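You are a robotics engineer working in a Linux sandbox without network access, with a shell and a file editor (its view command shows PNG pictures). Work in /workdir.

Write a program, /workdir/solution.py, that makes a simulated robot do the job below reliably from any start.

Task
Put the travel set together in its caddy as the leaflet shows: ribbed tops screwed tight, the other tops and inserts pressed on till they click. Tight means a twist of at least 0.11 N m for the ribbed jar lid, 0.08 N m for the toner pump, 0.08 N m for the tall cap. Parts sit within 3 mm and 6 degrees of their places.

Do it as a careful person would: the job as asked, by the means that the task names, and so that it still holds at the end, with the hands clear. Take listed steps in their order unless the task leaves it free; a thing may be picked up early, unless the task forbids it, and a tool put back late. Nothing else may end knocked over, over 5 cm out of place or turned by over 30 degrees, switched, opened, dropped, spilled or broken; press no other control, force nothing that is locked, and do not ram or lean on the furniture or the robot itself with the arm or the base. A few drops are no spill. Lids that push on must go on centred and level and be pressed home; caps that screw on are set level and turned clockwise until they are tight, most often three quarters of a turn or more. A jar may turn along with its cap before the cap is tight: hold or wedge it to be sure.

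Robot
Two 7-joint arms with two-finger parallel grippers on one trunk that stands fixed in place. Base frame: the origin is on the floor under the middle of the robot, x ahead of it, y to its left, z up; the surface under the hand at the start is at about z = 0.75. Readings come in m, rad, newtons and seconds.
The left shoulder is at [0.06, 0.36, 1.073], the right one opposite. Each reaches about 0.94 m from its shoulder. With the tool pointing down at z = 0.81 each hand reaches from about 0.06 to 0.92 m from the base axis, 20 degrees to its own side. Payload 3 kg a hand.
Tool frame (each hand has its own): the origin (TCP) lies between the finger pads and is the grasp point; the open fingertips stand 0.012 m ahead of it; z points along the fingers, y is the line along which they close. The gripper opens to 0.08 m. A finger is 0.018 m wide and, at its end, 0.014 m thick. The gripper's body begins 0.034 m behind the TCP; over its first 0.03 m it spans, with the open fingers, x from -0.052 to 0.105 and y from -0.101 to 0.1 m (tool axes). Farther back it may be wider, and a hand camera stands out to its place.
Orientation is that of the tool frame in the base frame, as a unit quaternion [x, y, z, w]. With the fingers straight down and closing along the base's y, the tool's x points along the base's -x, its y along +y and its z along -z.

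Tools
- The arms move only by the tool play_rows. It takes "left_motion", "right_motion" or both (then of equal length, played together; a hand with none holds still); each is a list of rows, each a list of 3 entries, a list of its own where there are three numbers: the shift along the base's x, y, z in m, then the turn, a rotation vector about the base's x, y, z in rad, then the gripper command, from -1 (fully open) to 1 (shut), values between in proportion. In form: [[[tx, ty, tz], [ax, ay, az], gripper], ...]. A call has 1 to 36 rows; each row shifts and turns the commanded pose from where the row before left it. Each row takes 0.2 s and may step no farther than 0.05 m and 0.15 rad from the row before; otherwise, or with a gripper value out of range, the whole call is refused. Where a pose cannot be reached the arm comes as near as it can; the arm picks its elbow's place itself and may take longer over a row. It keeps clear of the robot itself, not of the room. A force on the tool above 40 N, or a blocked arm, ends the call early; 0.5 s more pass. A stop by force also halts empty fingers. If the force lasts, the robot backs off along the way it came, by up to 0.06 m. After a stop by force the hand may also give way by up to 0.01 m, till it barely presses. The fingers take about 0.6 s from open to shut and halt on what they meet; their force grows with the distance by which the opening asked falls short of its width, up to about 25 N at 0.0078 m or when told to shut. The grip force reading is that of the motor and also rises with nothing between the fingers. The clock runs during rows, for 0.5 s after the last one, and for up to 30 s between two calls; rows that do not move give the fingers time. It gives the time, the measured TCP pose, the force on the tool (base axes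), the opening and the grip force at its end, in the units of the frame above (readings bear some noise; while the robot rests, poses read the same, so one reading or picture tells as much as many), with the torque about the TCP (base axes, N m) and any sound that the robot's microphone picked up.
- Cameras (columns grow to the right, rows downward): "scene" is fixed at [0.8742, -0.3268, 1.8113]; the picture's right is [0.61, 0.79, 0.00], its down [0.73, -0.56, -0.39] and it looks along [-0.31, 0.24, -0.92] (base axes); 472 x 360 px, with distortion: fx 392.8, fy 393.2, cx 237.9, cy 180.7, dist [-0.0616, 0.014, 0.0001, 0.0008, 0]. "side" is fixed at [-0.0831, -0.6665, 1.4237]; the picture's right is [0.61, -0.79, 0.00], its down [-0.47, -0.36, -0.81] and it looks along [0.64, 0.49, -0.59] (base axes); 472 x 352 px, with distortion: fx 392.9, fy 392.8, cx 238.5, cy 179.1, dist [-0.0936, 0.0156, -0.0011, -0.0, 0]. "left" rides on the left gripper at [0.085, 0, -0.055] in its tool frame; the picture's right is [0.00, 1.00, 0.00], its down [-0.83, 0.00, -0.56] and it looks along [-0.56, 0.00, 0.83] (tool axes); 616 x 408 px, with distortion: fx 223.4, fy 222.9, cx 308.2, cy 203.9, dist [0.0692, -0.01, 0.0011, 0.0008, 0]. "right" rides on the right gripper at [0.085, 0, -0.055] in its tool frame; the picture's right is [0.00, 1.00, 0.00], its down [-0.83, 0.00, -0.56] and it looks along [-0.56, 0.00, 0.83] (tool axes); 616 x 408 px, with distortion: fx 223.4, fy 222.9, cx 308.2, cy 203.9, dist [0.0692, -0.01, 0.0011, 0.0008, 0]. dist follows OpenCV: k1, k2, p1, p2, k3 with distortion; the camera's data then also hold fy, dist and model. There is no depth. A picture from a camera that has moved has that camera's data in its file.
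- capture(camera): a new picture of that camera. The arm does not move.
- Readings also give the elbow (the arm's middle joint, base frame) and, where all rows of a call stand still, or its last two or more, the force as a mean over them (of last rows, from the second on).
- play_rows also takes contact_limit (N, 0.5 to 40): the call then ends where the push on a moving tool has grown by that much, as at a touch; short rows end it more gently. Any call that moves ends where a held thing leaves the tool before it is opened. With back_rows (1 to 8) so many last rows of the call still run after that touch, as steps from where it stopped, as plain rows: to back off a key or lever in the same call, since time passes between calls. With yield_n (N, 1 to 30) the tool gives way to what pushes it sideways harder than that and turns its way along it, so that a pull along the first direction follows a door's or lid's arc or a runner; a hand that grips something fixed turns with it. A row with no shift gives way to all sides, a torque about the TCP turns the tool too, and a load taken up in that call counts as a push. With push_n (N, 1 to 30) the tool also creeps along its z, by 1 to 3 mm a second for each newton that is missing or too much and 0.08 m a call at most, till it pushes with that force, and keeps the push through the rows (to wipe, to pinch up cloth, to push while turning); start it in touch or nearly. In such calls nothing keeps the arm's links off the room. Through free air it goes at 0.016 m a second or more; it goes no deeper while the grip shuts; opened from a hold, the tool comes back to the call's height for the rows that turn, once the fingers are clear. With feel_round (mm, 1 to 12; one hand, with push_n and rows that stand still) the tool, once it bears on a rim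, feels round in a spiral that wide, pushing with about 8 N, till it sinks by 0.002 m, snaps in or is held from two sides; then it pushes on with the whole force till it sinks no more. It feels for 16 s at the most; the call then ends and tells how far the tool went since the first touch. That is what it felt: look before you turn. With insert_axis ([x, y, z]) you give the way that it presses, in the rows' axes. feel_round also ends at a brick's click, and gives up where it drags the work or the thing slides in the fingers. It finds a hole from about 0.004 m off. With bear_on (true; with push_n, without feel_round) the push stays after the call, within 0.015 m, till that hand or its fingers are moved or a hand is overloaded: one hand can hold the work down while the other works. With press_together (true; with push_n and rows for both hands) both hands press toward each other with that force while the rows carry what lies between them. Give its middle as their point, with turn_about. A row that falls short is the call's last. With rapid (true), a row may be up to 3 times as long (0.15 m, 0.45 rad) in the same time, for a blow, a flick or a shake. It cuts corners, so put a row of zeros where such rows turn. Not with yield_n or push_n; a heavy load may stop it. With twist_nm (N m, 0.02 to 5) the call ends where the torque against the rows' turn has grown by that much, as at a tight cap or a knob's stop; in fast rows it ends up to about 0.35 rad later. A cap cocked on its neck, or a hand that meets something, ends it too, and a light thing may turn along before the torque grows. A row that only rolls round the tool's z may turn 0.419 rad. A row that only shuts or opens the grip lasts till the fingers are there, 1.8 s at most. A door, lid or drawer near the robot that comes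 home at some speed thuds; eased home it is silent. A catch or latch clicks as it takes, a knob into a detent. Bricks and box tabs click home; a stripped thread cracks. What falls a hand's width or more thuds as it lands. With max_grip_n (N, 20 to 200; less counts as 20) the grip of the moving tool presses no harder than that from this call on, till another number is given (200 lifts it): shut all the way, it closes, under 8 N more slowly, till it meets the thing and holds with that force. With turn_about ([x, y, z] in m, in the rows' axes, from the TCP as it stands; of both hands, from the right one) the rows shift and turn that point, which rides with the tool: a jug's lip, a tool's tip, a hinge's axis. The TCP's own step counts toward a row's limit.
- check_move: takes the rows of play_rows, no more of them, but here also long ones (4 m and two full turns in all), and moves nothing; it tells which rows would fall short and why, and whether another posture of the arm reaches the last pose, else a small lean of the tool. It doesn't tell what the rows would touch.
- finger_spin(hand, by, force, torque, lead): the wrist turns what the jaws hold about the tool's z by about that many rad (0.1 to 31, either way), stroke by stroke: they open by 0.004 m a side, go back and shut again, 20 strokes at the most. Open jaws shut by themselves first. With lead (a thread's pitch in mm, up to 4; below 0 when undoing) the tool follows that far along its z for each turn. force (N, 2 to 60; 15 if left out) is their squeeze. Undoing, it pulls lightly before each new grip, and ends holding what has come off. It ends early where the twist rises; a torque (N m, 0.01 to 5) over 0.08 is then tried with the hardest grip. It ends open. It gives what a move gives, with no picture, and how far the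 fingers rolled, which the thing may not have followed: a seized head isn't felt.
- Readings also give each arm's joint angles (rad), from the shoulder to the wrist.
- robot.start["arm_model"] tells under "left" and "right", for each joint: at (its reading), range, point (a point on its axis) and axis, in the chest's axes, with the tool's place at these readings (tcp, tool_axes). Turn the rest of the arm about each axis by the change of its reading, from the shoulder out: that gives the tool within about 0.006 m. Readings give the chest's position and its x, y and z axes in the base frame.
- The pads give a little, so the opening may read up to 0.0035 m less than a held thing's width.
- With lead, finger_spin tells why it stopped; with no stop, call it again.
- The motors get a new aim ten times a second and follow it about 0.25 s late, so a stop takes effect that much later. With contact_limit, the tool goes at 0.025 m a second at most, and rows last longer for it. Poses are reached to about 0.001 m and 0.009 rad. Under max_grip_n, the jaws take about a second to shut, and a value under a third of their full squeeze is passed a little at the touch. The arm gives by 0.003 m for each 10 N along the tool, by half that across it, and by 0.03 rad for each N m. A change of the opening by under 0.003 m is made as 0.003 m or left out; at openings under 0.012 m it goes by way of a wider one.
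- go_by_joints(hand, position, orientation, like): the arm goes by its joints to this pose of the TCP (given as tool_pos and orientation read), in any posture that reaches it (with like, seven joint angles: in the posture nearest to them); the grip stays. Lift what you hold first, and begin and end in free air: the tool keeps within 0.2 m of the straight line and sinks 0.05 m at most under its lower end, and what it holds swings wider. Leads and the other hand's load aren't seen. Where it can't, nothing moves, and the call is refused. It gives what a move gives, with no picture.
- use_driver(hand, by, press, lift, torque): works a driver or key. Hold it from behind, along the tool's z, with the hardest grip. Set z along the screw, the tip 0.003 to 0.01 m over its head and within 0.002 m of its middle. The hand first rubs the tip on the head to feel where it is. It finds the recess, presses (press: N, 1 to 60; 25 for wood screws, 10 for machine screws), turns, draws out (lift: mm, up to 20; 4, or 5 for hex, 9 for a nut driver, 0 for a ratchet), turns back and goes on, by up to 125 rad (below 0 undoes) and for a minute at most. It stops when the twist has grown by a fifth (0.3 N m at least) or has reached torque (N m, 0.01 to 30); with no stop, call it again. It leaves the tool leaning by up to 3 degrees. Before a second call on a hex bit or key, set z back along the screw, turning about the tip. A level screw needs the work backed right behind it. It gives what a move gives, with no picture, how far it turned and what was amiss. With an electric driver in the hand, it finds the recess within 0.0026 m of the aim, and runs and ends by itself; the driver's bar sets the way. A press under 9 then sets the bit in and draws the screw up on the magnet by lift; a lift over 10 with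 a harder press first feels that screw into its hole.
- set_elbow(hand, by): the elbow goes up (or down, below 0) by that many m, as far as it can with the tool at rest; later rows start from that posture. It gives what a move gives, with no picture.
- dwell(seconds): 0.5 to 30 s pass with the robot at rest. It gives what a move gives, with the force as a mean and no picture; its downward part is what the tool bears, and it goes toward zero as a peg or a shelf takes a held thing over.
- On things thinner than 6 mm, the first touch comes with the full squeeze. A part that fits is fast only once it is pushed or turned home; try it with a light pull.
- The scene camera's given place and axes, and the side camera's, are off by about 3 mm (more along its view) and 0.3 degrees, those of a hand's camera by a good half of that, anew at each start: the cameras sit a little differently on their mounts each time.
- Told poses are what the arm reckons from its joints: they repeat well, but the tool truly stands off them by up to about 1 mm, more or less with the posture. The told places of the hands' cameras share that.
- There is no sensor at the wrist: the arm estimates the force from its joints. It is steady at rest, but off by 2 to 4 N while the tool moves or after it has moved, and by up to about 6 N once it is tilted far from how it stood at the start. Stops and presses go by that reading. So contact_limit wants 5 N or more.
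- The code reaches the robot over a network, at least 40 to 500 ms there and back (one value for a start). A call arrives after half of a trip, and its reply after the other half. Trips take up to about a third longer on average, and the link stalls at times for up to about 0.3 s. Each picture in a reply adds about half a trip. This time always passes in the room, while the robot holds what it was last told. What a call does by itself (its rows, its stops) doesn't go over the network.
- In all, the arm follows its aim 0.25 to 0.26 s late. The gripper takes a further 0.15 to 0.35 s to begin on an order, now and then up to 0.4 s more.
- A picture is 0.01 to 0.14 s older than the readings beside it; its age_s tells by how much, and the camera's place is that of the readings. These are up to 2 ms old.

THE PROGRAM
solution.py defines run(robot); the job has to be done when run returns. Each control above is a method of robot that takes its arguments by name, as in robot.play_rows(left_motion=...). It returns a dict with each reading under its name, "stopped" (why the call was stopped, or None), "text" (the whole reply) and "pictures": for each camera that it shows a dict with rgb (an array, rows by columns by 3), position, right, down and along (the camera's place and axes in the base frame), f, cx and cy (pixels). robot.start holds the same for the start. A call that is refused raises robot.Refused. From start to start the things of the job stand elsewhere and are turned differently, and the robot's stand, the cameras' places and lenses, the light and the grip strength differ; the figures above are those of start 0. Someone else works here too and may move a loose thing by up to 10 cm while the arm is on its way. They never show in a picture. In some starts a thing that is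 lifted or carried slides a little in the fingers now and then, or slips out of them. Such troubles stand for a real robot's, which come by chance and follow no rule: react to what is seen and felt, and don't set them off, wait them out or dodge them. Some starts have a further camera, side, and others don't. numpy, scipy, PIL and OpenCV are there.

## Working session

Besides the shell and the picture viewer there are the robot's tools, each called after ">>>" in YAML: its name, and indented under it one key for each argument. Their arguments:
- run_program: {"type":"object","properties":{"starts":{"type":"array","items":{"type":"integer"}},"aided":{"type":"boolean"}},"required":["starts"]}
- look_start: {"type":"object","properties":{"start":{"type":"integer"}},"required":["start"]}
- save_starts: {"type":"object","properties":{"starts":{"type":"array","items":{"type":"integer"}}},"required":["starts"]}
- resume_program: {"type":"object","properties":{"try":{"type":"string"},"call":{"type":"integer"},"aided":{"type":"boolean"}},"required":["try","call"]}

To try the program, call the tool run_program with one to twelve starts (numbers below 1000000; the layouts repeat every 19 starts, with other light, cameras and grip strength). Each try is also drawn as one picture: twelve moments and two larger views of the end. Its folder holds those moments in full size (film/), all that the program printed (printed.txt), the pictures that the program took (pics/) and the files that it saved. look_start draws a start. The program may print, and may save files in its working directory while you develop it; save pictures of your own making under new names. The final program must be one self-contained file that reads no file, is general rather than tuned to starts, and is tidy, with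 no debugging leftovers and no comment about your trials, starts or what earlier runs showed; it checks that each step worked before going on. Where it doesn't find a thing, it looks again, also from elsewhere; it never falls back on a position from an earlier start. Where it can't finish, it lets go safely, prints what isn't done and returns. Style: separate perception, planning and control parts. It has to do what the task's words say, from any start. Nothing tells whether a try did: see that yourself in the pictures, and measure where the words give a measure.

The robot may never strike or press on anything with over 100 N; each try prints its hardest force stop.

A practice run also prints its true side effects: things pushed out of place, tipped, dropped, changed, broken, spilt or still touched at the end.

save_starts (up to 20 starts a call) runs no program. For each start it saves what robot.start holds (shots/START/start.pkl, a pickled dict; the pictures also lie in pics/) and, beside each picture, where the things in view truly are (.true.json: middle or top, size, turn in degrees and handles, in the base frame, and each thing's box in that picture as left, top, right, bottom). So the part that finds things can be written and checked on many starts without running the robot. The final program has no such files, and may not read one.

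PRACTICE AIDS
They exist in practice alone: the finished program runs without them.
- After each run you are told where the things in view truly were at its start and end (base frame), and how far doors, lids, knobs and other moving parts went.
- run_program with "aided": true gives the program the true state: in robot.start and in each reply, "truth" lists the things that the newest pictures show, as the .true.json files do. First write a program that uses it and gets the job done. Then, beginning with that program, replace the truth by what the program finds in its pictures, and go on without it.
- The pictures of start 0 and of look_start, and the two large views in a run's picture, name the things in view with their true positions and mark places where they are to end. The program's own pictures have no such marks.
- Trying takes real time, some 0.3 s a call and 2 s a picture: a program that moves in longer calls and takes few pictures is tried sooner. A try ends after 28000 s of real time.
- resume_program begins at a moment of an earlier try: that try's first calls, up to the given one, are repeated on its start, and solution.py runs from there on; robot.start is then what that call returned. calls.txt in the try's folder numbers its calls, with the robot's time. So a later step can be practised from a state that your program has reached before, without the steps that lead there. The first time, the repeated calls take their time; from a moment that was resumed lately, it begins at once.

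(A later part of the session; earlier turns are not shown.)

```bash
cd /workdir && cat src/b3_gripper.py src/b4_colours.py src/b5_job.py src/c1_camera.py src/c2_fit.py
```

```text
def gripper_boxes(opening):
    """Lower and upper corners of boxes that make up a gripper, in its tool frame; the two fingertips come first."""
    half = opening / MM / 2
    finger = [(-9, half, -7, 9, half + 14, 12), (-10, half + 7, -20, 10, half + 22, -7), (-11, half + 3, -34, 11, half + 27, -20)]
    boxes = [box for x0, y0, z0, x1, y1, z1 in finger for box in ((x0, y0, z0, x1, y1, z1), (x0, -y1, z0, x1, -y0, z1))]
    boxes += [(-21, -101, -105, 21, 101, -34), (-32, -32, -107, 32, 32, -60), (-52, -17, -80, -21, 17, -43),
              (75, -16, -82, 110, 16, -48), (30, -16, -100, 100, 16, -72), (-44, -44, -160, 44, 44, -107),
              (-28, -90, -150, 28, 0, -110)]
    return np.array(boxes, float).reshape(-1, 2, 3) * MM


# The look of each material as one or two clouds of tones (redness, blueness, brightness), all in hundredths:
# their middle, their spreads, and the correlations red-blue, red-bright and blue-bright.
MATERIALS = {
    "bristle": [(1, -11, 500, 3, 3, 23, 24, 33, 45)],
    "cream": [(9, -27, 431, 7, 8, 24, -88, -22, 35), (5, -20, 513, 2, 3, 19, -39, -24, 37)],
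    "frost": [(2, -12, 492, 5, 6, 13, -88, -35, 37), (-6, -5, 496, 2, 2, 14, -17, 19, -1)],
    "green": [(-31, -42, 392, 8, 11, 23, -45, 29, -2), (-26, -38, 460, 10, 11, 23, 92, 55, 54)],
    "grey": [(16, -26, 417, 7, 12, 39, -89, -60, 53), (-3, -3, 444, 3, 3, 40, -40, 31, -2)],
    "haze": [(6, -16, 480, 6, 8, 19, -92, -56, 55), (-8, -3, 463, 3, 3, 12, -66, 20, -12)],
    "maroon": [(61, 4, 423, 15, 4, 45, 47, -74, -36)],
    "mat": [(-14, 3, 463, 2, 2, 19, -11, -5, 11)],
    "navy": [(-34, 27, 403, 10, 7, 37, -87, 58, -58)],
    "orange": [(90, -85, 326, 10, 16, 24, 52, -75, -62), (58, -56, 426, 8, 12, 30, -85, -37, 21)],
    "paper": [(11, -25, 464, 10, 9, 22, -17, 3, -9), (4, -12, 511, 2, 2, 17, -34, -21, 36)],
    "peach": [(38, -44, 426, 6, 8, 25, -89, 36, -27), (35, -44, 492, 5, 7, 20, -82, -55, 46)],
    "pink": [(37, -2, 430, 5, 4, 23, -61, 47, -15), (31, -1, 511, 6, 2, 17, 21, -37, -1)],
    "sky": [(-21, 16, 491, 3, 3, 31, -65, 49, -35)],
    "teal": [(-65, -4, 404, 18, 4, 38, -38, 42, 3)],
    "wares": [(2, -12, 487, 3, 4, 50, -46, -57, 50), (13, 23, 497, 7, 16, 26, 95, -63, -62)],
    "wax": [(7, -26, 519, 4, 7, 23, -78, -57, 68)],
    "white": [(1, -10, 462, 4, 4, 23, -70, 26, -26), (1, -9, 519, 2, 3, 21, -34, 3, 19)],
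    "wicker": [(16, -25, 384, 5, 9, 38, -68, -78, 65)],
    "wood": [(37, -93, 411, 3, 14, 31, -65, -3, 14), (37, -90, 449, 3, 13, 16, -56, -26, 17)],
    "yellow": [(19, -94, 415, 5, 21, 23, -82, -2, 1), (16, -86, 490, 3, 23, 19, -73, -49, 42)],
}


@dataclass
class Step:
    """Where a part goes and how it is handled. Lengths are given in mm and kept in m."""

    onto: str  # what it goes into or onto
    fit: str  # "loose", "click" or "screw"
    seat: float  # the height of its foot above the foot of that
    travel: float  # how far above its seat it is let go, or meets its catch or its thread
    width: float  # its width where it is held
    hold: float  # the height of the TCP above its foot when it is held from above
    turns: float = 0.0  # the length of its thread

    def __post_init__(self):
        self.seat, self.travel, self.width, self.hold = np.array([self.seat, self.travel, self.width, self.hold]) * MM


# In the order of the leaflet.
STEPS = {
    "brush handle": Step("caddy", "loose", 6, 0, 23.6, 38),
    "lip balm": Step("caddy", "loose", 6, 0, 19.4, 32),
    "square jar": Step("caddy", "loose", 6, 0, 47.2, 33),
    "brush head": Step("brush handle", "click", 45.5, 2, 31.8, 15),
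    "cream refill": Step("square jar", "loose", 3.5, 4, 32.8, 48),
    "wide cover": Step("brush head", "click", 9, 2, 31.6, 20),
    "balm cap": Step("lip balm", "click", 32.2, 2, 20.4, 19),
    "jar lid": Step("square jar", "screw", 32.3, 3.4, 47.6, 19, 1.25),
    "talc shaker": Step("caddy", "loose", 6, 0, 37.8, 45),
    "roller bottle": Step("caddy", "loose", 6, 0, 34.4, 45),
    "toner bottle": Step("caddy", "loose", 6, 0, 34.8, 60),
    "sifter": Step("talc shaker", "click", 60, 2, 31.8, 20),
    "ball holder": Step("roller bottle", "click", 57, 2, 25.8, 22),
    "toner pump": Step("toner bottle", "screw", 14, 4.5, 27.2, 75, 1.5),
    "talc cap": Step("talc shaker", "click", 58, 2, 37.4, 18),
    "roller ball": Step("ball holder", "loose", 10, 5, 20, 19),
    "pump button": Step("toner pump", "click", 80, 2, 17.6, 16),
    "tall cap": Step("roller bottle", "screw", 56, 3.5, 34.4, 29, 1.25),
    "narrow cover": Step("toner pump", "click", 74.5, 1.5, 26, 20),
}


def carriers(name):
    """The part and those that carry it, down to the one that stands in the caddy."""
    onto = STEPS[name].onto
    return [name] + ([] if onto == "caddy" else carriers(onto))


@cache
def stacked(names):
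    """One shape for parts that have been put together; the first of them stands in the caddy."""
    lifts = [sum(STEPS[part].seat for part in carriers(name)[:-1]) for name in names]
    return Shape(*(lathe.lifted(lift) for name, lift in zip(names, lifts) for lathe in SHAPES[name].lathes),
                 paint=SHAPES[names[0]].paint)


FIXTURES = ("left mat", "right mat", "leaflet", "basket", "caddy", "pump stand")


# ======================================================================================================================
# Perception
# ======================================================================================================================

CAMERA_MOUNT = pose(turn([0, -0.5972, 0]) @ turn([0, 0, np.pi / 2]), [0.085, 0, -0.055])


class View:
    """One picture of a hand's camera, with the pose of the tool and the shape and grip pose of what it held."""

    def __init__(self, picture, hand, opening, mount=CAMERA_MOUNT, load=None):
        self.rgb = picture["rgb"]
        self.hand, self.opening, self.load = hand, opening, load
        u, _, v = np.linalg.svd(np.array([picture["right"], picture["down"], picture["along"]], float).T)
        self.tool = pose(u @ v, picture["position"]) @ inverse(CAMERA_MOUNT)
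        self.mount = mount
        self.focal = np.array([picture["f"], picture.get("fy", picture["f"])])
        self.centre = np.array([picture["cx"], picture["cy"]])
        self.distortion = np.array(picture.get("dist", np.zeros(5)), float)
        self.gain = np.ones(3, np.float32)

    @cached_property
    def image(self):
        return self.rgb.astype(np.float32)

    @cached_property
    def tones(self):
        """Redness, blueness and brightness of each pixel, on a logarithmic scale."""
        logs = cv2.log(cv2.GaussianBlur(self.image, (3, 3), 0.6) * self.gain + 8)
        return cv2.transform(logs, np.array([[1, -1, 0], [0, -1, 1], [1 / 3, 1 / 3, 1 / 3]]))

    @property
    def camera(self):
        return self.tool @ self.mount

    @property
    def eye(self):
        return self.camera[:3, 3]

    def recalibrate(self, mount, gain):
        self.mount, self.gain = mount, gain
        self.__dict__.pop("tones", None)

    def from_tool(self):
        """The same picture with the tool's frame as its world, for looking at the hand and what it holds."""
        view = copy.copy(self)
        view.tool, view.load = np.eye(4), None
        return view

    def pixels(self, local):
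        """Pixels of points given in the camera's frame; points far outside the view come out far outside, too."""
        depth = np.maximum(local[..., 2], 1e-3)
        x, y = local[..., 0] / depth, local[..., 1] / depth
        k1, k2, p1, p2, k3 = self.distortion
        r2 = np.minimum(x * x + y * y, 3.0)
        radial = 1 + r2 * (k1 + r2 * (k2 + r2 * k3))
        bent = [x * radial + 2 * p1 * x * y + p2 * (r2 + 2 * x * x), y * radial + p1 * (r2 + 2 * y * y) + 2 * p2 * x * y]
        return np.clip(np.stack(bent, -1) * self.focal + self.centre, -3e3, 3e3)

    def project(self, points):
        return self.pixels(apply(inverse(self.camera), points))

    def rays(self, pixels):
        matrix = np.array([[self.focal[0], 0, self.centre[0]], [0, self.focal[1], self.centre[1]], [0, 0, 1]])
        flat = cv2.undistortPointsIter(np.asarray(pixels, float).reshape(-1, 1, 2), matrix, self.distortion, None, None,
                                       (cv2.TERM_CRITERIA_COUNT, 20, 0)).reshape(-1, 2)
        return unit(np.c_[flat, np.ones(len(flat))] @ self.camera[:3, :3].T)

    def framed(self, pixels, border=3):
        rows, columns = self.rgb.shape[:2]
        u, v = pixels[..., 0], pixels[..., 1]
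        return (u > border) & (u < columns - border) & (v > border + 3) & (v < rows - border)


def sample(image, pixels):
    """The image's values at the pixels, interpolated."""
    flat = pixels.reshape(-1, 2).astype(np.float32)
    spare = -len(flat) % 256
    grid = np.vstack([flat, np.zeros((spare + 256 * (len(flat) == 0), 2), np.float32)]).reshape(-1, 256, 2)
    values = cv2.remap(image, grid, None, cv2.INTER_LINEAR, borderMode=cv2.BORDER_REPLICATE)
    return values.reshape((-1,) + image.shape[2:])[:len(flat)].reshape(pixels.shape[:-1] + image.shape[2:])


def edge_profiles(image, pixels, normals, reach):
    """Offsets along the normals, the pixels there, and the relative contrast of an edge at each."""
    offsets = np.arange(-reach - 1, reach + 1.01, 0.5)
    lines = pixels[:, None] + offsets[:, None] * normals[:, None]
    aside = (normals[:, ::-1] * [1, -1])[:, None]
    values = (sample(image, lines - aside) + sample(image, lines) + sample(image, lines + aside)) / 3
    slope = values[:, 4:] + values[:, 3:-1] - values[:, 1:-3] - values[:, :-4]
    scale = values.mean(1, keepdims=True)
    scale = 0.5 * scale + 0.5 * scale.mean(2, keepdims=True) + 12
    return offsets[2:-2], lines[:, 2:-2], np.sqrt(((slope / scale) ** 2).mean(2)) / 3


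def edge_peaks(offsets, contrast):
    """The contrast where it has a local peak (else 0), and the peaks' offsets to a fraction of a pixel."""
    left, middle, right = contrast[:, :-2], contrast[:, 1:-1], contrast[:, 2:]
    peak = (middle >= left) & (middle > right)
    shift = 0.25 * (right - left) / np.maximum(2 * middle - left - right, 1e-6)
    return np.where(peak, middle, 0), offsets[1:-1] + np.where(peak, shift, 0)




@dataclass
class Fit:
    """A fitted pose, the share of the expected edges that were found there, and the number of edge points in view."""

    pose: np.ndarray
    support: float = 0.0
    points: int = 0
    spread: np.ndarray = None
    fill: float = 0.0
    worth: float = 0.0


def behind_fingers(view, points, margin=1.5 * MM):
    """Which points the view's own gripper hides, or the part in it."""
    to_tool = inverse(view.tool)
    eye, local = view.mount[:3, 3], apply(to_tool, points)
    boxes = gripper_boxes(view.opening)[:7] + margin * np.array([-1, 1])[:, None]
    with np.errstate(divide="ignore", invalid="ignore"):
        crossings = (boxes[None] - eye) / (local - eye)[:, None, None]
    enter, leave = crossings.min(2).max(2), crossings.max(2).min(2)
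    hidden = ((enter < leave) & (leave > 0) & (enter < 1)).any(1)
    if view.load:
        shape, back = view.load[0], inverse(view.load[1])
        hidden |= shape.hides(apply(back, local), apply(back, eye), 2 * margin)
    return hidden


def in_sight(view, points, others=(), margin=1.0 * MM):
    """Which points are in the picture and hidden neither by the gripper nor by the other (shape, pose) pairs."""
    seen = view.framed(view.project(points)) & ~behind_fingers(view, points)
    if seen.any():
        middle = points[seen].mean(0)
        size, way = np.linalg.norm(points[seen] - middle, axis=1).max(), view.eye - middle
        for shape, T in others:
            offset = apply(T, shape.middle) - middle
            if np.linalg.norm(offset - np.clip(offset @ way / (way @ way), 0, 1) * way) < size + shape.reach:
                back = inverse(T)
                seen[seen] = ~shape.hides(apply(back, points[seen]), apply(back, view.eye), margin, skip=2 * margin + MM)
    return seen


def visible_edges(shape, T, view, others):
    places, tangents, _, outline = shape.edges(apply(inverse(T), view.eye))
    seen = in_sight(view, apply(T, places), others) if others is not None else slice(None)
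    return places[seen], tangents[seen], outline[seen]


def match_edges(view, points, tangents, reach):
    """For points on edges of a model: how far off the picture's edge is, its contrast, and how the distance changes
    as the points move (pixels per m), with the length in pixels that each point stands for."""
    pixels = view.project(points)
    slopes = (view.project(points[:, None] + 1e-4 * np.eye(3)) - pixels[:, None]) / 1e-4
    along = np.einsum("ni,nij->nj", tangents, slopes)
    across = unit(along)[:, ::-1] * [1, -1]
    offsets, _, contrast = edge_profiles(view.image, pixels, across, reach)
    peaks, at = edge_peaks(offsets, contrast)
    best = (np.minimum(peaks, 0.25) * np.exp(-(at / reach) ** 2)).argmax(1)[:, None]
    gap, contrast = np.take_along_axis(at, best, 1)[:, 0], np.take_along_axis(peaks, best, 1)[:, 0]
    return gap, contrast, np.einsum("nij,nj->ni", slopes, across), np.linalg.norm(along, axis=1)


def stiffness(shift, tilt, axes=np.eye(3)):
    """How firmly a fit is tied to its prior pose, given the expected errors along and about the axes."""
    frame = np.kron(np.eye(2), axes)
    return frame @ np.diag(1 / np.r_[np.ones(3) * shift, np.ones(3) * tilt] ** 2) @ frame.T


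def fit_pose(shape, prior, views, tie, others=(), reaches=(6, 4, 3, 2, 2), start=None, pivot=None):
    """Moves a shape until its edges lie on those in the pictures. The tie holds its pivot (its foot) near the prior."""
    T = prior if start is None else start
    pivot = np.zeros(3) if pivot is None else pivot
    for step, reach in enumerate(reaches):
        if step % 3 == 0:
            edges = [(view, *visible_edges(shape, T, view, others)[:2]) for view in views]
            edges = [edge for edge in edges if len(edge[1]) > 5]
            if not edges:
                return Fit(T)
        centre, rows = apply(T, pivot), []
        for view, places, tangents in edges:
            points = apply(T, places)
            gap, contrast, slope, length = match_edges(view, points, tangents @ T[:3, :3].T, reach)
            rows.append(np.c_[gap, contrast, np.minimum(length * shape.spacing / 4, 1), slope, np.cross(points - centre, slope)])
        rows = np.vstack(rows)
        gap, found, share, J = rows[:, 0], np.clip(rows[:, 1] / 0.05 - 0.3, 0, 1), rows[:, 2], rows[:, 3:]
        error = np.r_[apply(prior, pivot) - centre, rotvec_of(prior[:3, :3] @ T[:3, :3].T)]
        move, scale = np.zeros(6), 0.3 * reach
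        for _ in range(4):
            weights = share * found / (1 + ((gap - J @ move) / scale) ** 2) ** 2 / (2 * scale) ** 2
            information = (J.T * weights) @ J + tie
            move = np.linalg.solve(information, (J.T * weights) @ gap + tie @ error)
        T = shifted(turned_about(T, move[3:], centre), move[:3])
    close = np.exp(-0.5 * ((gap - J @ move) / 0.8) ** 2)
    return Fit(T, float((share * found * close).sum() / share.sum()), len(gap), np.sqrt(np.diag(np.linalg.inv(information))))


class PadEdges:
    """The straight edges of the two finger pads that the hand's own camera sees, in the tool frame."""

    spacing = 1.0 * MM
    SIZE = (7.5, -4.7, 10.5, 2.0, 10.1, 8.92, -6.2)

    def __init__(self, opening):
        side, rear, tip, inner, outer, link, far = self.SIZE
        lines = [((side, inner, tip), (side, outer, tip)), ((side, outer, tip), (side, outer, rear)),
                 ((side, link, rear), (-side, link, rear)), ((-side, link, far), (-side, inner, far))]
        places, tangents = [], []
        for (a, b), mirror in itertools.product(np.array(lines) * MM + [0, opening / 2, 0], ([1, 1, 1], [1, -1, 1])):
            places.append(np.linspace(a, b, 12)[2:-2] * mirror)
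            tangents.append(np.tile(unit(b - a) * mirror, (8, 1)))
        self.places, self.tangents = np.vstack(places), np.vstack(tangents)

    def edges(self, _eye):
        return self.places, self.tangents, None, np.ones(len(self.places), bool)


def find_mount(views):
    """Where a camera truly sits on its gripper, from pictures with equally open fingers; and how well they fit."""
    view = views[0].from_tool()
    view.image, view.mount = np.mean([v.image for v in views], 0), CAMERA_MOUNT
    tie, pads = stiffness(3 * MM, [0.002, 0.002, 0.004], CAMERA_MOUNT[:3, :3]), PadEdges(view.opening)
    fits = [fit_pose(pads, np.eye(4), [view], tie, None, (7, 5, 4, 3, 2, 2, 1.5), pose(None, shift), view.eye)
            for shift in [np.zeros(3), *(3 * MM * CAMERA_MOUNT[:3, :2].T), *(-3 * MM * CAMERA_MOUNT[:3, :2].T)]]
    best = max(fits, key=lambda fit: fit.support)
    return inverse(best.pose) @ CAMERA_MOUNT, best.support
```

```bash
cd /workdir && cat src/c3_search.py src/c4_find.py
```

```text
MAT_COLOUR = np.array([88.0, 102.0, 105.0])
STRAY = 0.05


def colour_gain(views):
    """The factors that bring a camera's colours to those of the table of materials, judged by the mat."""
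    colours = np.vstack([cv2.blur(view.rgb, (3, 3))[20:260:4, ::4].reshape(-1, 3) for view in views]).astype(float)
    r, g, b = np.log(colours + 4).T
    wood = np.median(g[(r - g > 0.25) & (g - b > 0.6)])
    mat = (b - r > 0.03) & (b - r < 0.5) & (g - r > 0.03) & (np.abs(b - g) < 0.2) & (np.abs(g - wood) < 0.35)
    return (MAT_COLOUR / np.median(colours[mat], 0)).astype(np.float32)


def likeness(tones, material):
    """The density of the material's tones at each pixel's tone."""
    total = 0
    for cloud in np.array(MATERIALS[material]) / 100:
        (a, b, c), spread = cloud[6:], cloud[3:6]
        whiten = np.linalg.inv(np.linalg.cholesky(np.array([[1, a, b], [a, 1, c], [b, c, 1]]) * np.outer(spread, spread)))
        squares = cv2.transform(tones, np.c_[whiten, -whiten @ cloud[:3]]) ** 2
        fall = 1 + cv2.transform(squares, np.full((1, 3), 0.2))
        total = total + np.float32(0.07 * np.linalg.det(whiten) / len(MATERIALS[material])) / (fall * fall) ** 2
    return total


def raster(area, cell, border=0.0):
    """A grid of places that covers a convex polygon and a border round it, and which of them lie in the polygon."""
    low, high = area.min(0) - border, area.max(0) + border
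    grid = np.dstack(np.meshgrid(*map(np.arange, low, high, [cell, cell]), indexing="ij"))
    corners = np.round((area - low) / cell).astype(np.int32)[:, ::-1]
    return grid, cv2.fillConvexPoly(np.zeros(grid.shape[:2], np.uint8), corners, 1) > 0


def around(point, reach, table=None):
    """A rectangle round a point, as far as it is on the table."""
    area = np.asarray(point)[:2] + np.array([[-1, -1], [1, -1], [1, 1], [-1, 1]]) * reach
    if table is not None:
        size, common = cv2.intersectConvexConvex(area.astype(np.float32), table.astype(np.float32))
        return common[:, 0].astype(float) if size > 0 else area
    return area


def by_rays(view, test):
    """A test of the camera's rays, made on a coarse grid and spread over the whole picture."""
    rows, columns = view.rgb.shape[:2]
    grid = np.dstack(np.meshgrid(np.arange(4, columns, 8), np.arange(4, rows, 8)))
    passed = test(view.rays(grid)).reshape(grid.shape[:2]).astype(np.float32)
    return cv2.resize(passed, (columns, rows), interpolation=cv2.INTER_NEAREST)


def view_depth(view):
    """How far each pixel sees: not at all on the gripper and at the picture's border, else far."""
    depth = 9 * by_rays(view, lambda rays: ~behind_fingers(view, view.eye + rays))
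    depth[:4] = depth[-1] = depth[:, 0] = depth[:, -1] = 0
    return depth


def looks_onto(view, table):
    """1 for the pixels whose rays meet the table top, else 0."""
    sides = np.roll(table, -1, 0) - table

    def test(rays):
        offsets = (view.eye + rays * (TABLE - view.eye[2]) / np.minimum(rays[:, 2:], -1e-3))[:, None, :2] - table
        turns = sides[:, 0] * offsets[..., 1] - sides[:, 1] * offsets[..., 0]
        return (turns > 0).all(1) | (turns < 0).all(1)
    return by_rays(view, test)


def find_table(views):
    """The outline of the wooden table top, as far as the pictures show it."""
    grid, _ = raster(around([0.55, 0], np.array([0.6, 0.9])), 6 * MM)
    places, total = np.dstack([grid, np.full(grid.shape[:2], TABLE)]), 0
    for view in views:
        seen = in_sight(view, places.reshape(-1, 3)).reshape(grid.shape[:2])
        total = total + seen * np.where(likeness(sample(view.tones, view.project(places)), "wood") > 10 * STRAY, 1, -0.3)
    wood = cv2.morphologyEx((total > 0).astype(np.uint8), cv2.MORPH_OPEN, np.ones((5, 5)))
    return cv2.approxPolyDP(cv2.convexHull(grid[wood > 0].astype(np.float32)), 4 * MM, True)[:, 0].astype(float)


class Evidence:
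    """What some pictures say about where a thing is, beyond what the table and the known things explain."""

    def __init__(self, views, table, ground=("wood", "mat")):
        self.views = views
        self.ground = [STRAY + sum(likeness(view.tones, material) for material in ground) for view in views]
        self.depth = [view_depth(view) for view in views]
        self.unclaimed = [looks_onto(view, table).astype(np.float32) for view in views]

    def explain(self, shape, T):
        """Takes a known thing into account: it claims the pixels that look like it and hides what is behind it."""
        cloud = apply(T, shape.cloud)
        for view, ground, depth, unclaimed in zip(self.views, self.ground, self.depth, self.unclaimed):
            ahead = (cloud - view.eye) @ view.camera[:3, 2] > 10 * MM
            if ahead.sum() < 3:
                continue
            outline = cv2.convexHull(np.round(view.project(cloud[ahead])).astype(np.int32))
            inside = cv2.dilate(cv2.fillConvexPoly(np.zeros(depth.shape, np.uint8), outline, 1), np.ones((3, 3))) > 0
            if inside.any():
                own = sum(likeness(view.tones[inside][None], material)[0] for material, _ in shape.paint)
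                unclaimed[inside] *= 3 * own < ground[inside]
                away = np.linalg.norm(apply(T, shape.heart) - view.eye) + max(0.0, 2 * (shape.reach - 50 * MM))
                depth[inside] = np.minimum(depth[inside], away + 0.5 * shape.half_width)

    def votes(self, shape):
        """For each view and material of the shape: from -1 (ground) to 1 (that material) for each pixel.

        Stray colours say nothing against a mat, since things stand on it."""
        found = [np.array([likeness(view.tones, material) for material, _ in shape.paint]) for view in self.views]
        if shape is SHAPES["mat"]:
            found = [own + STRAY for own in found]
        return [np.minimum((own - ground) / (own + ground), unclaimed)
                for own, ground, unclaimed in zip(found, self.ground, self.unclaimed)]

    def lookup(self, k, points):
        """The pixels of points in view k, whether they are in sight, and the unit vectors to its eye."""
        view, depth = self.views[k], self.depth[k]
        pixels = (view.project(points) + 0.5).astype(np.int32)
        u, v = np.clip(pixels[..., 0], 0, depth.shape[1] - 1), np.clip(pixels[..., 1], 0, depth.shape[0] - 1)
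        sight = view.eye - points
        away = np.sqrt(np.einsum("...i,...i", sight, sight))
        return u, v, away < depth[v, u], sight / away[..., None]

    def score(self, shape, votes, R, hearts, swell=1.0):
        """For poses given by axes and hearts: the votes summed over the outline's area, and that area in sight.

        Both are means over the views, in units of the shape's mean outline area."""
        points, normals, areas, coats = shape.sparse_skin
        turns = R.transpose(0, 2, 1)
        points, normals = hearts[:, None] + swell * (points - shape.heart) @ turns, normals @ turns
        total, seen = 0, 0
        for k, vote in enumerate(votes):
            u, v, visible, sight = self.lookup(k, points)
            weights = np.maximum(np.einsum("npi,npi->np", normals, sight), 0) * visible * areas
            total, seen = total + (weights * vote[coats, v, u]).sum(1), seen + weights.sum(1)
        scale = 4 * swell ** 2 / areas.sum() / len(votes)
        return total * scale, seen * scale

    def spots(self, shape, votes, area, heights, count):
        """How strongly and where the shape's colours gather within the area (a convex polygon), the best first."""
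        cell = max(4 * MM, shape.half_width / 12)
        grid, within = raster(area, cell, 2 * shape.half_width)
        size = 2 * int(0.7 * shape.half_width / cell) + 1
        best = np.full(grid.shape[:2], -1.0)
        for height in heights:
            total, seen = 0, 0
            for k, vote in enumerate(votes):
                u, v, visible, _ = self.lookup(k, np.dstack([grid, np.full(grid.shape[:2], height)]))
                total, seen = total + vote[:, v, u].max(0) * visible, seen + visible
            mean = total / (seen + 0.25 * len(votes))
            best = np.maximum(best, cv2.blur(mean, (size, size)) - np.maximum(cv2.blur(mean, (3 * size, 3 * size)) + 0.2, 0))
        found, best = [], np.where(within, best, -2)
        while not found or (len(found) < count and best.max() > max(found[0][0] - 0.7, -0.4)):
            peak = np.unravel_index(best.argmax(), best.shape)
            found.append((best[peak], grid[peak]))
            best[np.linalg.norm(grid - grid[peak], axis=2) < 1.5 * shape.half_width] = -2
        return found


def resting_heights(shape, R):
    """How high the shape's heart is above its lowest point, for each of the axes R."""
    return -(R[:, 2] @ (shape.cloud - shape.heart).T).min(1)


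def climb(evidence, shape, votes, R, places, tumbling, random):
    """Improves poses by trial and error, keeping ever fewer of them. Each rests on the table or a mat."""
    places = np.c_[places, np.full(len(places), (TABLE + MAT) / 2)]
    twists = [0.25, 0.25, 0.35] if tumbling else [0, 0, 0.15]
    for keep, trials, reach in ((60, 6, 1.0), (16, 12, 1.0), (10, 14, 0.7), (6, 16, 0.5), (5, 20, 0.3), (4, 20, 0.2), (4, 20, 0.1)):
        n = min(keep, len(R))
        noise = random.normal(size=(n, trials, 6)) * reach * (np.arange(trials) > 0)[:, None]
        R = turn((noise[..., 3:] * twists).reshape(-1, 3)) @ np.repeat(R[:n], trials, 0)
        places = (places[:n, None] + noise[..., :3] * [0.3 * shape.half_width, 0.3 * shape.half_width, 4 * MM]).reshape(-1, 3)
        places[:, 2] = np.clip(places[:, 2], TABLE, MAT)
        scores = evidence.score(shape, votes, R, places + np.outer(resting_heights(shape, R), UP))[0].reshape(n, trials)
        chosen = (np.arange(n) * trials + scores.argmax(1))[np.argsort(-scores.max(1))]
        R, places = R[chosen], places[chosen]
    hearts = places + np.outer(resting_heights(shape, R), UP)
    return [pose(axes, heart - axes @ shape.heart) for axes, heart in zip(R, hearts)]


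LOOSE_ORDER = ("square jar", "toner bottle", "jar lid", "talc shaker", "roller bottle", "tall cap", "talc cap", "cream refill",
               "brush handle", "brush head", "lip balm", "toner pump", "sifter", "balm cap", "pump button", "roller ball",
               "ball holder", "wide cover", "narrow cover")
CREDIBLE, CONVINCING, PLAIN = 1.1, 1.4, 2.0
CADDY_YAWS = np.arange(8) * np.pi / 8
LEAFLET_LEAN = 31 * DEG
STAND_ON_MAT = pose(None, [88 * MM, 101 * MM, 6 * MM])
PUMP_IN_STAND = pose(None, [0, 0, 3.5 * MM])


def tilt_of(T):
    return angle_between(T[:3, 2], UP)


def upright(T, pivot=np.zeros(3)):
    return turned_about(T, swing(T[:3, 2], UP), apply(T, pivot))


def flipped(shape, T):
    return turned_about(T, np.pi * T[:3, 0], apply(T, shape.heart))


def aligned(shape, T, like):
    """The pose turned about the shape's own axis to be as like the other as its symmetry allows."""
    R = T[:3, :3].T @ like[:3, :3]
    angle = np.arctan2(R[1, 0] - R[0, 1], R[0, 0] + R[1, 1])
    return T @ pose(turn((angle - shape.square * wrapped(angle, np.pi / 2)) * UP))


def apart(shape, A, B):
    """How far the shape's two ends are from each other's places at two poses."""
    ends = [np.zeros(3), 2 * shape.middle]
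    return float(np.linalg.norm(apply(A, ends) - apply(B, ends), axis=1).max())


def attitudes(shape):
    """A spread of the ways in which a loose part may lean, lie or stand on its head."""
    slender = shape.height > 4 * shape.half_width
    tilts = [(15, 4), (60, 6), (90, 20 if slender else 10), (180, shape.height < 3 * shape.half_width)]
    spins = [0, 45 * DEG] if shape.square else [0]
    return [turn(way * UP) @ turn([0, tilt * DEG, 0]) @ turn(spin * UP) for tilt, count in tilts
            for way in np.arange(count) * 2 * np.pi / max(count, 1) for spin in spins[:2 if tilt < 30 else 1]]


def floor_under(points, mats, margin=0.0):
    """The height of the table or mat under each point, with the mats taken larger by the margin."""
    half = SHAPES["mat"].solids[0].core + MM + margin
    on_mat = [(np.abs(apply(inverse(mat), points)[..., :2]) < half).all(-1) for mat in mats]
    return np.where(np.any(on_mat, 0), MAT, TABLE)


def unrest(shape, T, mats):
    """How far a pose would have a thing sink into the table or a mat, or float above them."""
    cloud = apply(T, shape.cloud)
    sunk = (floor_under(cloud, mats, -4 * MM) - cloud[:, 2]).max()
    afloat = (cloud[:, 2] - floor_under(cloud, mats, 4 * MM)).min()
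    return max(sunk - 2 * MM, afloat - 2 * MM, 0.0)


def coverage(evidence, shape, T):
    """From 1 where the pictures show the shape's colours at that pose to -1 where they show ground; 0 if it is hidden."""
    (total,), (seen,) = evidence.score(shape, evidence.votes(shape), T[None, :3, :3], apply(T, shape.heart)[None])
    return float(total / max(seen, 0.5))


def judged(evidence, shape, votes, fit):
    """Adds how well the colours fill the fit's outline and stop there, and what the fit is worth in all."""
    R, heart = fit.pose[None, :3, :3], apply(fit.pose, shape.heart)[None]
    (total,), (seen,) = evidence.score(shape, votes, R, heart)
    (wide_total,), (wide_seen,) = evidence.score(shape, votes, R, heart, 1.5)
    beyond = (wide_total - total) / max(wide_seen - seen, 0.1)
    fit.fill = float(total / max(seen, 0.1) - max(beyond + 0.2, 0))
    fit.worth = fit.fill * min(seen, 1.3) ** 0.5 + 1.5 * fit.support
    return fit


def candidates(evidence, shape, votes, spots, axes, tumbling, random):
    """The few distinct poses near the spots that cover the shape's colours best."""
    places, axes = map(np.array, zip(*itertools.product(spots, axes)))
    found = []
    for T in climb(evidence, shape, votes, axes, places, tumbling, random):
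        marks = apply(T, [np.zeros(3), 2 * shape.middle, [shape.radius * shape.square, 0, 0]])
        if all(np.abs(marks - other).max() > 0.25 * shape.half_width for _, other in found):
            found.append((T, marks))
    return [T for T, _ in found[:4]]


def find_standing(shape, evidence, area, yaws, random, lean=0.0):
    """Finds a large thing that stands on the table at about one of the yaws."""
    votes = evidence.votes(shape)
    axes = [turn(yaw * UP) @ turn([0, lean, 0]) for yaw in yaws]
    spots = [spot for _, spot in evidence.spots(shape, votes, area, [TABLE + shape.heart[2] * np.cos(lean)], 3)]
    spots += [spots[0] + 0.3 * shape.half_width * level(way * np.pi / 2)[:2] for way in range(4)]
    poses = [raised(T, TABLE - T[2, 3]) for T in candidates(evidence, shape, votes, spots, axes, False, random)]
    if shape is SHAPES["caddy"]:
        poses += [T @ pose(turn(np.pi * UP)) for T in poses]
    tie = stiffness([10 * MM, 10 * MM, 0.5 * MM], [0.001, 0.001, 0.1])
    fits = [judged(evidence, shape, votes, fit_pose(shape, T, evidence.views, tie, (), (14, 10, 7, 5, 3, 2))) for T in poses]
    return max(fits, key=lambda fit: fit.worth, default=None)


def fit_loose(shape, T, views, others, reaches=(5, 4, 3, 3, 2, 2)):
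    """Fits a loose part; one that all but stands upright is taken to do so."""
    fit = fit_pose(shape, T, views, stiffness(4 * MM, 0.2), others, reaches, pivot=shape.heart)
    if tilt_of(fit.pose) < 14 * DEG:
        prior = upright(fit.pose, shape.heart)
        prior[2, 3] = TABLE if abs(prior[2, 3] - TABLE) < 3 * MM else MAT if abs(prior[2, 3] - MAT) < 5 * MM else prior[2, 3]
        tie = stiffness([3 * MM, 3 * MM, 0.7 * MM], [0.002, 0.002, 0.1])
        level_fit = fit_pose(shape, prior, views, tie, others, (3, 2, 2))
        if level_fit.support > fit.support - (0.1 if tilt_of(fit.pose) < 5 * DEG else 0.02):
            return level_fit
    return fit


def find_loose(name, evidence, area, others, mats, random):
    """Finds a part that stands, leans or lies within the area."""
    shape = SHAPES[name]
    votes = evidence.votes(shape)

    def rated(T):
        fit = judged(evidence, shape, votes, fit_loose(shape, T, evidence.views, others))
        fit.worth -= unrest(shape, fit.pose, mats) / (10 * MM) + 0.2 * (tilt_of(fit.pose) > 105 * DEG)
        return fit

    spins = [turn(spin * DEG * UP) for spin in ([0, 30, 60] if shape.square else [0])]
    fits = []
    for rank, (strength, spot) in enumerate(evidence.spots(shape, votes, area, [TABLE + shape.heart[2], TABLE + shape.half_width], 12)):
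        best = max([fit.worth for fit in fits], default=0)
        if best > CONVINCING and (rank > 2 or strength < 0.1):
            break
        here = [rated(T) for T in candidates(evidence, shape, votes, [spot], spins, False, random)[:2]]
        if max(fit.worth for fit in here) < PLAIN:
            here += [rated(T) for T in candidates(evidence, shape, votes, [spot], attitudes(shape), True, random)[:3]]
        fits += here
    best = max(fits, key=lambda fit: fit.worth)
    if tilt_of(best.pose) > 45 * DEG:
        return max(best, rated(flipped(shape, best.pose)), key=lambda fit: fit.worth)
    return best
```

```bash
cd /workdir && cat src/c5_scene.py src/c6_observer.py src/d1_kinematics.py
```

```text
def bare_ground(views, table, mats):
    """Points of the table top and its mats, each with the radius of the empty ground round it."""
    cell = 5 * MM
    grid, within = raster(table, cell, 3 * cell)
    places, total = np.dstack([grid, np.full(grid.shape[:2], (TABLE + MAT) / 2)]), 0
    for view in views:
        tones = sample(view.tones, view.project(places))
        seen = in_sight(view, places.reshape(-1, 3)).reshape(grid.shape[:2])
        total = total + seen * np.where(likeness(tones, "wood") + likeness(tones, "mat") > 4 * STRAY, 1, -0.7)
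    empty = (total > 0) | (floor_under(places, mats) == MAT)
    empty = cv2.morphologyEx(empty.astype(np.uint8), cv2.MORPH_CLOSE, np.ones((3, 3)))
    inland = cv2.distanceTransform(within.astype(np.uint8), cv2.DIST_L2, 5) * cell - 0.025
    radii = np.minimum(cv2.distanceTransform(empty, cv2.DIST_L2, 5) * cell, inland)
    return places[::3, ::3].reshape(-1, 3), radii[::3, ::3].ravel()


class Scene:
    """What is known about the things on the table."""

    def __init__(self):
        self.poses = {}
        self.placed = []
        self.missing = {}
        self.table = self.bare = None

    @property
    def mats(self):
        return [self.poses[name] for name in ("left mat", "right mat") if name in self.poses]

    @property
    def loose(self):
        return [name for name in self.poses if name in STEPS and name not in self.placed]

    def put(self, name, T):
        """Notes where a part is. The ball always counts as upright."""
        self.poses[name] = pose(None, apply(T, SHAPES[name].middle) - SHAPES[name].middle) if name == "roller ball" else T
        self.missing.pop(name, None)

    def lose(self, name, place):
        """Notes that a part has to be looked for round a place."""
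        self.poses.pop(name, None)
        self.missing[name] = place

    def carry(self, names, T):
        """Moves things together, so that the first of them gets that pose."""
        motion = T @ inverse(self.poses[names[0]])
        self.poses.update({name: motion @ self.poses[name] for name in names})

    def things(self, ignore=()):
        """The shapes and poses of all that rises above the mats."""
        return [(SHAPES[name], T) for name, T in self.poses.items() if name not in ignore and not name.endswith("mat")]

    def obstacles(self, ignore=()):
        """Points on the things; the basket counts as taller for its handles and wares."""
        clouds = [apply(T, shape.sparse_cloud * [1, 1, 1.25 if shape is SHAPES["basket"] else 1]) for shape, T in self.things(ignore)]
        return np.vstack([np.zeros((0, 3)), *clouds])

    def seat(self, name):
        """Where a part belongs, going by the nearest of its carriers that is in place."""
        onto, (x, y) = STEPS[name].onto, WELLS.get(name, (0, 0))
        base = self.poses[onto] if onto == "caddy" or onto in self.placed else self.seat(onto)
        return base @ pose(None, [x * MM, y * MM, STEPS[name].seat])

    def socket(self, name, kind):
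        """The pose of a part in its "seat", or of the pump as it hangs in its "stand" or loose in the bottle's "neck"."""
        if kind == "stand":
            return self.poses["pump stand"] @ PUMP_IN_STAND
        return raised(self.seat(name), (kind == "neck") * (STEPS[name].travel + 4 * MM))

    def depth(self, name, kind):
        """How far the foot of a part in its socket is below the socket's rim."""
        holders = ("pump stand",) if kind == "stand" else ("caddy", *self.stack(name))
        return max(self.poses[part][2, 3] + SHAPES[part].height for part in holders) - self.socket(name, kind)[2, 3]

    def stack(self, name):
        """The parts that are in place in the well where this one belongs, the lowest first."""
        return tuple(part for part in self.placed if carriers(part)[-1] == carriers(name)[-1])

    def loose_near(self, places, but):
        """The loose parts near any of the places, those first that are the most in a hand's way."""
        gaps = {}
        for name in set(self.loose) - {but}:
            cloud = apply(self.poses[name], SHAPES[name].sparse_cloud)
            distances = np.linalg.norm(cloud[:, None, :2] - np.array(places)[:, :2], axis=2).min(1)
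            if distances.min() < 0.13:
                gaps[name] = (distances - 2 * (cloud[:, 2] - TABLE)).min()
        return sorted(gaps, key=gaps.get)

    def free_spots(self, name, shun):
        """A few flat, empty spots with their costs: the more room round them and the nearer to the part, the better."""
        reach, (points, radii) = SHAPES[name].reach, self.bare
        flat = floor_under(points, self.mats, reach + 6 * MM) == floor_under(points, self.mats, -reach - 6 * MM)
        points = points[flat & (radii > reach + 6 * MM)]
        points[:, 2] = floor_under(points, self.mats)
        gaps = cKDTree(self.obstacles((name,))[:, :2]).query(points[:, :2])[0] - reach
        origin = self.poses.get(name, self.poses["caddy"])[:3, 3]
        costs = 2 * np.linalg.norm(points - origin, axis=1) + 0.03 / np.clip(gaps, MM, 0.12)
        from_mats = np.min([np.abs(apply(inverse(mat), points)[:, :2]).max(1) for mat in self.mats], axis=0)
        costs[(gaps < 12 * MM) | (from_mats > 0.3) | (points[:, 0] > self.poses["leaflet"][0, 3])] = np.inf
        for place in shun:
            costs[np.linalg.norm(points[:, :2] - place[:2], axis=1) < 0.14 + reach] = np.inf
        spots = []
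        while len(spots) < 12 and np.isfinite(costs).any():
            spots.append((costs.min(), points[costs.argmin()]))
            costs[np.linalg.norm(points - spots[-1][1], axis=1) < 0.06] = np.inf
        return spots




class Observer:
    """Keeps the scene up to date from the pictures of the hands' cameras."""

    CLOSE = (9, 7, 5, 3, 2, 2)

    def __init__(self, scene):
        self.scene, self.random = scene, np.random.default_rng(0)

    def evidence(self, views, ignore=()):
        evidence = Evidence(views, self.scene.table)
        for shape, T in self.scene.things(ignore):
            evidence.explain(shape, T)
        return evidence

    def find_fixtures(self, views):
        """Finds the table, the two mats, what stands behind them and the caddy between them; tells if all were seen."""
        scene, askew = self.scene, [-0.2, 0, 0.2]
        scene.table = find_table(views)
        evidence = Evidence(views, scene.table, ("wood",))
        fits = {name: find_standing(SHAPES[name], evidence, around([0.5, side], np.array([0.35, 0.3])), askew, self.random)
                for name, side in (("left mat", 0.3), ("right mat", -0.4))}
        middle = (fits["left mat"].pose[:2, 3] + fits["right mat"].pose[:2, 3]) / 2
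        evidence = Evidence(views, scene.table)
        for name, area, yaws, lean in (("basket", around(middle + [0.325, -0.25], np.array([0.125, 0.25])), askew, 0),
                                       ("leaflet", around(middle + [0.275, 0.2], np.array([0.125, 0.3])), askew, LEAFLET_LEAN),
                                       ("caddy", around(middle, 0.2), CADDY_YAWS, 0)):
            fits[name] = find_standing(SHAPES[name], evidence, area, yaws, self.random, lean)
            evidence.explain(SHAPES[name], fits[name].pose)
        fits["pump stand"] = fit_pose(SHAPES["pump stand"], fits["left mat"].pose @ STAND_ON_MAT, views,
                                      stiffness([3 * MM, 3 * MM, MM], 0.002))
        scene.poses.update({name: fit.pose for name, fit in fits.items()})
        scene.bare = bare_ground(views, scene.table, scene.mats)
        return all(fits[name].worth > 0.6 for name in ("left mat", "right mat", "leaflet", "caddy"))

    def find_caddy(self, views):
        """Finds the caddy after it has been moved, and tells whether it was seen."""
        names = ("caddy", *self.scene.placed)
        area = around(self.scene.poses["caddy"][:3, 3], 0.15)
        fit = find_standing(SHAPES["caddy"], self.evidence(views, names), area, CADDY_YAWS, self.random)
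        if fit.worth > 0.6:
            self.scene.carry(names, fit.pose)
        return fit.worth > 0.6

    def find_parts(self, names, views, centre, reach):
        """Looks for loose parts round a point. Those that are not seen for sure count as missing."""
        scene, evidence = self.scene, self.evidence(views, names)
        for name in names:
            scene.lose(name, scene.missing.get(name, centre))
        for name in sorted(names, key=LOOSE_ORDER.index):
            fit = find_loose(name, evidence, around(centre, reach, scene.table), scene.things(), scene.mats, self.random)
            if fit.worth > CREDIBLE:
                scene.put(name, fit.pose)
                evidence.explain(SHAPES[name], fit.pose)

    def confirm(self, name, views):
        """Measures a loose part closely, and tells whether the newest picture still shows it."""
        scene, shape = self.scene, SHAPES[name]
        evidence, others, before = self.evidence(views, (name,)), scene.things((name,)), scene.poses[name]
        votes, heart = evidence.votes(shape), apply(before, shape.heart)
        fits = [judged(evidence, shape, votes, fit_loose(shape, T, views, others, self.CLOSE)) for T in (before, flipped(shape, before))]
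        fits[1].worth -= 0.05
        if fits[0].worth < PLAIN:
            fits.append(find_loose(name, evidence, around(heart, 0.03), others, scene.mats, self.random))
            fits[2].worth -= 0.1
        fit = max(fits, key=lambda fit: fit.worth)
        newest = self.evidence(views[-1:], (name,))
        if fit.worth < CREDIBLE or coverage(newest, shape, fit.pose) < -0.3:
            scene.lose(name, heart)
            return False
        scene.put(name, aligned(shape, fit.pose, before))
        return True

    def check_neighbours(self, views):
        """Notes the loose parts near the camera as missing if their places are seen to be empty."""
        evidence = self.evidence(views[-1:])
        for name in self.scene.loose:
            heart = apply(self.scene.poses[name], SHAPES[name].heart)
            if np.linalg.norm(heart - views[-1].eye) < 0.3 and coverage(evidence, SHAPES[name], self.scene.poses[name]) < -0.7:
                self.scene.lose(name, heart)

    def follow(self, names, shape, views):
        """Measures an upright thing closely and moves those that ride on it along; tells whether it was seen."""
        tie = stiffness([2 * MM, 2 * MM, MM], [0.001, 0.001, 0.1])
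        fit = fit_pose(shape, upright(self.scene.poses[names[0]]), views, tie, self.scene.things(names), self.CLOSE)
        if fit.support > 0.25:
            self.scene.carry(names, fit.pose)
        return fit.support > 0.25

    def follow_socket(self, name, kind, views):
        """Measures where the socket of a part is now, and tells whether it was seen."""
        stack = self.scene.stack(name)
        if kind == "stand":
            return self.follow(("pump stand",), SHAPES["pump stand"], views)
        caddy_seen = self.follow(("caddy", *self.scene.placed), SHAPES["caddy"], views)
        return self.follow(stack, stacked(stack), views) if stack else caddy_seen

    def grip_seen(self, name, held, views):
        """The pose of a held part in the tool frame, given the one that it is believed to have."""
        shape, tie = SHAPES[name], stiffness([MM, 0.2 * MM, 3 * MM], [0.003, 0.1, 0.003])
        fit = fit_pose(shape, held, [view.from_tool() for view in views], tie, (), (12, *self.CLOSE), pivot=inverse(held)[:3, 3])
        return fit.pose if fit.support > 0.3 and apart(shape, fit.pose, held) > 1.5 * MM else held

    def seen_seated(self, name, views):
        """The pose of a part that has been put on its seat, or None if it is not seen there."""
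        shape, seat = SHAPES[name], self.scene.seat(name)
        fit = fit_pose(shape, seat, views, stiffness(2 * MM, [0.05, 0.05, 0.1]), self.scene.things((name,)), self.CLOSE)
        return fit.pose if fit.support > 0.3 and coverage(self.evidence(views, (name, *carriers(name))), shape, fit.pose) > 0 else None
# ======================================================================================================================
# Planning
# ======================================================================================================================


def waypoints(corners, step, twist):
    """Poses along straight moves from corner to corner, at most a step and a twist apart."""
    poses = [corners[0]]
    for A, B in itertools.pairwise(corners):
        size = max(np.linalg.norm(B[:3, 3] - A[:3, 3]) / step, turn_between(A, B) / twist)
        poses += [blend(A, B, t) for t in np.linspace(0, 1, int(np.ceil(size - 1e-6)) + 1)[1:]]
    return np.array(poses)


class Kinematics:
    """Forward and inverse kinematics of one arm, for many postures at once."""

    REST = np.array([0.0, 0.2, 0.0, 2.0, 0.0, 1.0, -0.785])
    REST_PULL = np.array([0.3, 0.2, 1.0, 0.1, 0.3, 0.1, 0.05])
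    BALLS = np.array([0.09, 0.08, 0.08, 0.075, 0.065, 0.125])

    def __init__(self, model, chest):
        self.at = np.array(model["at"])
        self.low, self.high = np.array(model["range"]).T
        self.points = apply(chest, model["point"])
        self.axes = unit(np.array(model["axis"]) @ chest[:3, :3].T)
        u, _, v = np.linalg.svd(np.array(model["tool_axes"]).T)
        self.tool = chest @ pose(u @ v, model["tcp"])
        self.skews = np.cross(np.eye(3)[None], self.axes[:, None])

    def forward(self, q):
        """For postures q (n x 7): points on the joints' axes, the axes, the tool's axes and its place."""
        q = np.atleast_2d(q) - self.at
        R, t = np.tile(np.eye(3), (len(q), 1, 1)), np.zeros((len(q), 3))
        points, axes = [], []
        for j, K in enumerate(self.skews):
            points.append(R @ self.points[j] + t)
            axes.append(R @ self.axes[j])
            angle = q[:, j, None, None]
            R = R @ (np.eye(3) + np.sin(angle) * K + (1 - np.cos(angle)) * (K @ K))
            t = points[-1] - R @ self.points[j]
        return np.stack(points, 1), np.stack(axes, 1), R @ self.tool[:3, :3], R @ self.tool[:3, 3] + t

    def tools(self, q):
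        return np.array([pose(R, p) for R, p in zip(*self.forward(q)[2:])])

    def balls(self, q):
        """The middles of balls that enclose the arm from its elbow on; the last one encloses the gripper."""
        points, _, R, p = self.forward(q)
        forearm = [points[:, 3] + t * (points[:, 4] - points[:, 3]) for t in np.linspace(0, 1, 4)]
        return np.stack([*forearm, p - 0.2 * R[:, :, 2], p - 0.07 * R[:, :, 2]], 1)

    def solve(self, goals, seeds, settle, rounds):
        """Postures near the seeds that reach the goals, and which of them do.

        With settle they also move toward a relaxed posture; without it they change as little as they can, as the
        arm's own controller does.
        """
        q = np.array(np.atleast_2d(seeds), float)
        goals = np.broadcast_to(np.reshape(goals, (-1, 4, 4)), (len(q), 4, 4))
        for i in range(rounds + 1):
            points, axes, R, p = self.forward(q)
            error = np.c_[goals[:, :3, 3] - p, 0.3 * rotvec_of(goals[:, :3, :3] @ R.transpose(0, 2, 1))]
            size = np.linalg.norm(error, axis=1)
            settling = settle and i < rounds - 6
            if i == rounds or (size.max(initial=0) < 5e-4 and not settling):
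                return q, size < 2e-3
            J = np.concatenate([np.cross(axes, p[:, None] - points), 0.3 * axes], 2).transpose(0, 2, 1)
            damping = (1e-5 + 0.02 * size[:, None, None]) * np.eye(6)
            solver = J.transpose(0, 2, 1) @ np.linalg.inv(J @ J.transpose(0, 2, 1) + damping)
            free = np.zeros_like(q)
            if settling:
                free = self.REST_PULL * (self.REST - q) * 0.4
                free += 1.5 * (np.maximum(self.low + 0.4 - q, 0) - np.maximum(q - self.high + 0.4, 0))
            step = free + (solver @ (error - (J @ free[..., None])[..., 0])[..., None])[..., 0]
            step /= np.maximum(1, np.abs(step).max(1, keepdims=True) / 0.5)
            q = np.clip(q + step, self.low, self.high)

    def slack(self, q):
        """How far each posture is from its nearest joint limit, or from a stretched elbow.

        The bend of the elbow follows from the tool's distance alone, so it needs less reserve."""
        return np.minimum((np.minimum(q - self.low, self.high - q) * [1, 1, 1, 2, 1, 1, 1]).min(-1), q[..., 3] - 0.7)

    def relaxed(self, goals):
        """For each goal a relaxed posture that reaches it, and its slack (below 0 where there is none)."""
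        goals = np.reshape(goals, (-1, 4, 4))
        seeds = np.tile(self.REST, (len(goals), 1))
        away = goals[:, :3, 3] - 0.2 * goals[:, :3, 2] - self.points[0]
        seeds[:, 0] = np.clip(self.axes[0, 2] * np.arctan2(away[:, 1], away[:, 0]), -2, 2)
        _, axes, R, _ = self.forward(seeds)
        roll = np.einsum("ni,ni->n", rotvec_of(goals[:, :3, :3] @ R.transpose(0, 2, 1)), axes[:, 6])
        seeds[:, 6] = np.clip(seeds[:, 6] + roll, self.low[6], self.high[6])
        q, reached = self.solve(goals, seeds, True, 30)
        return q, np.where(reached, self.slack(q), -1.0)

    def follow(self, q, corners):
        """The postures that the arm goes through on straight moves, or None if it runs into a limit."""
        postures, least = [q], min(0.1, self.slack(q) - 0.02)
        for goal in waypoints(corners, 0.06, 0.3)[1:]:
            (q,), (reached,) = self.solve(goal, q, False, 8)
            if not reached or self.slack(q) < least:
                return None
            postures.append(q)
        return np.array(postures)
```

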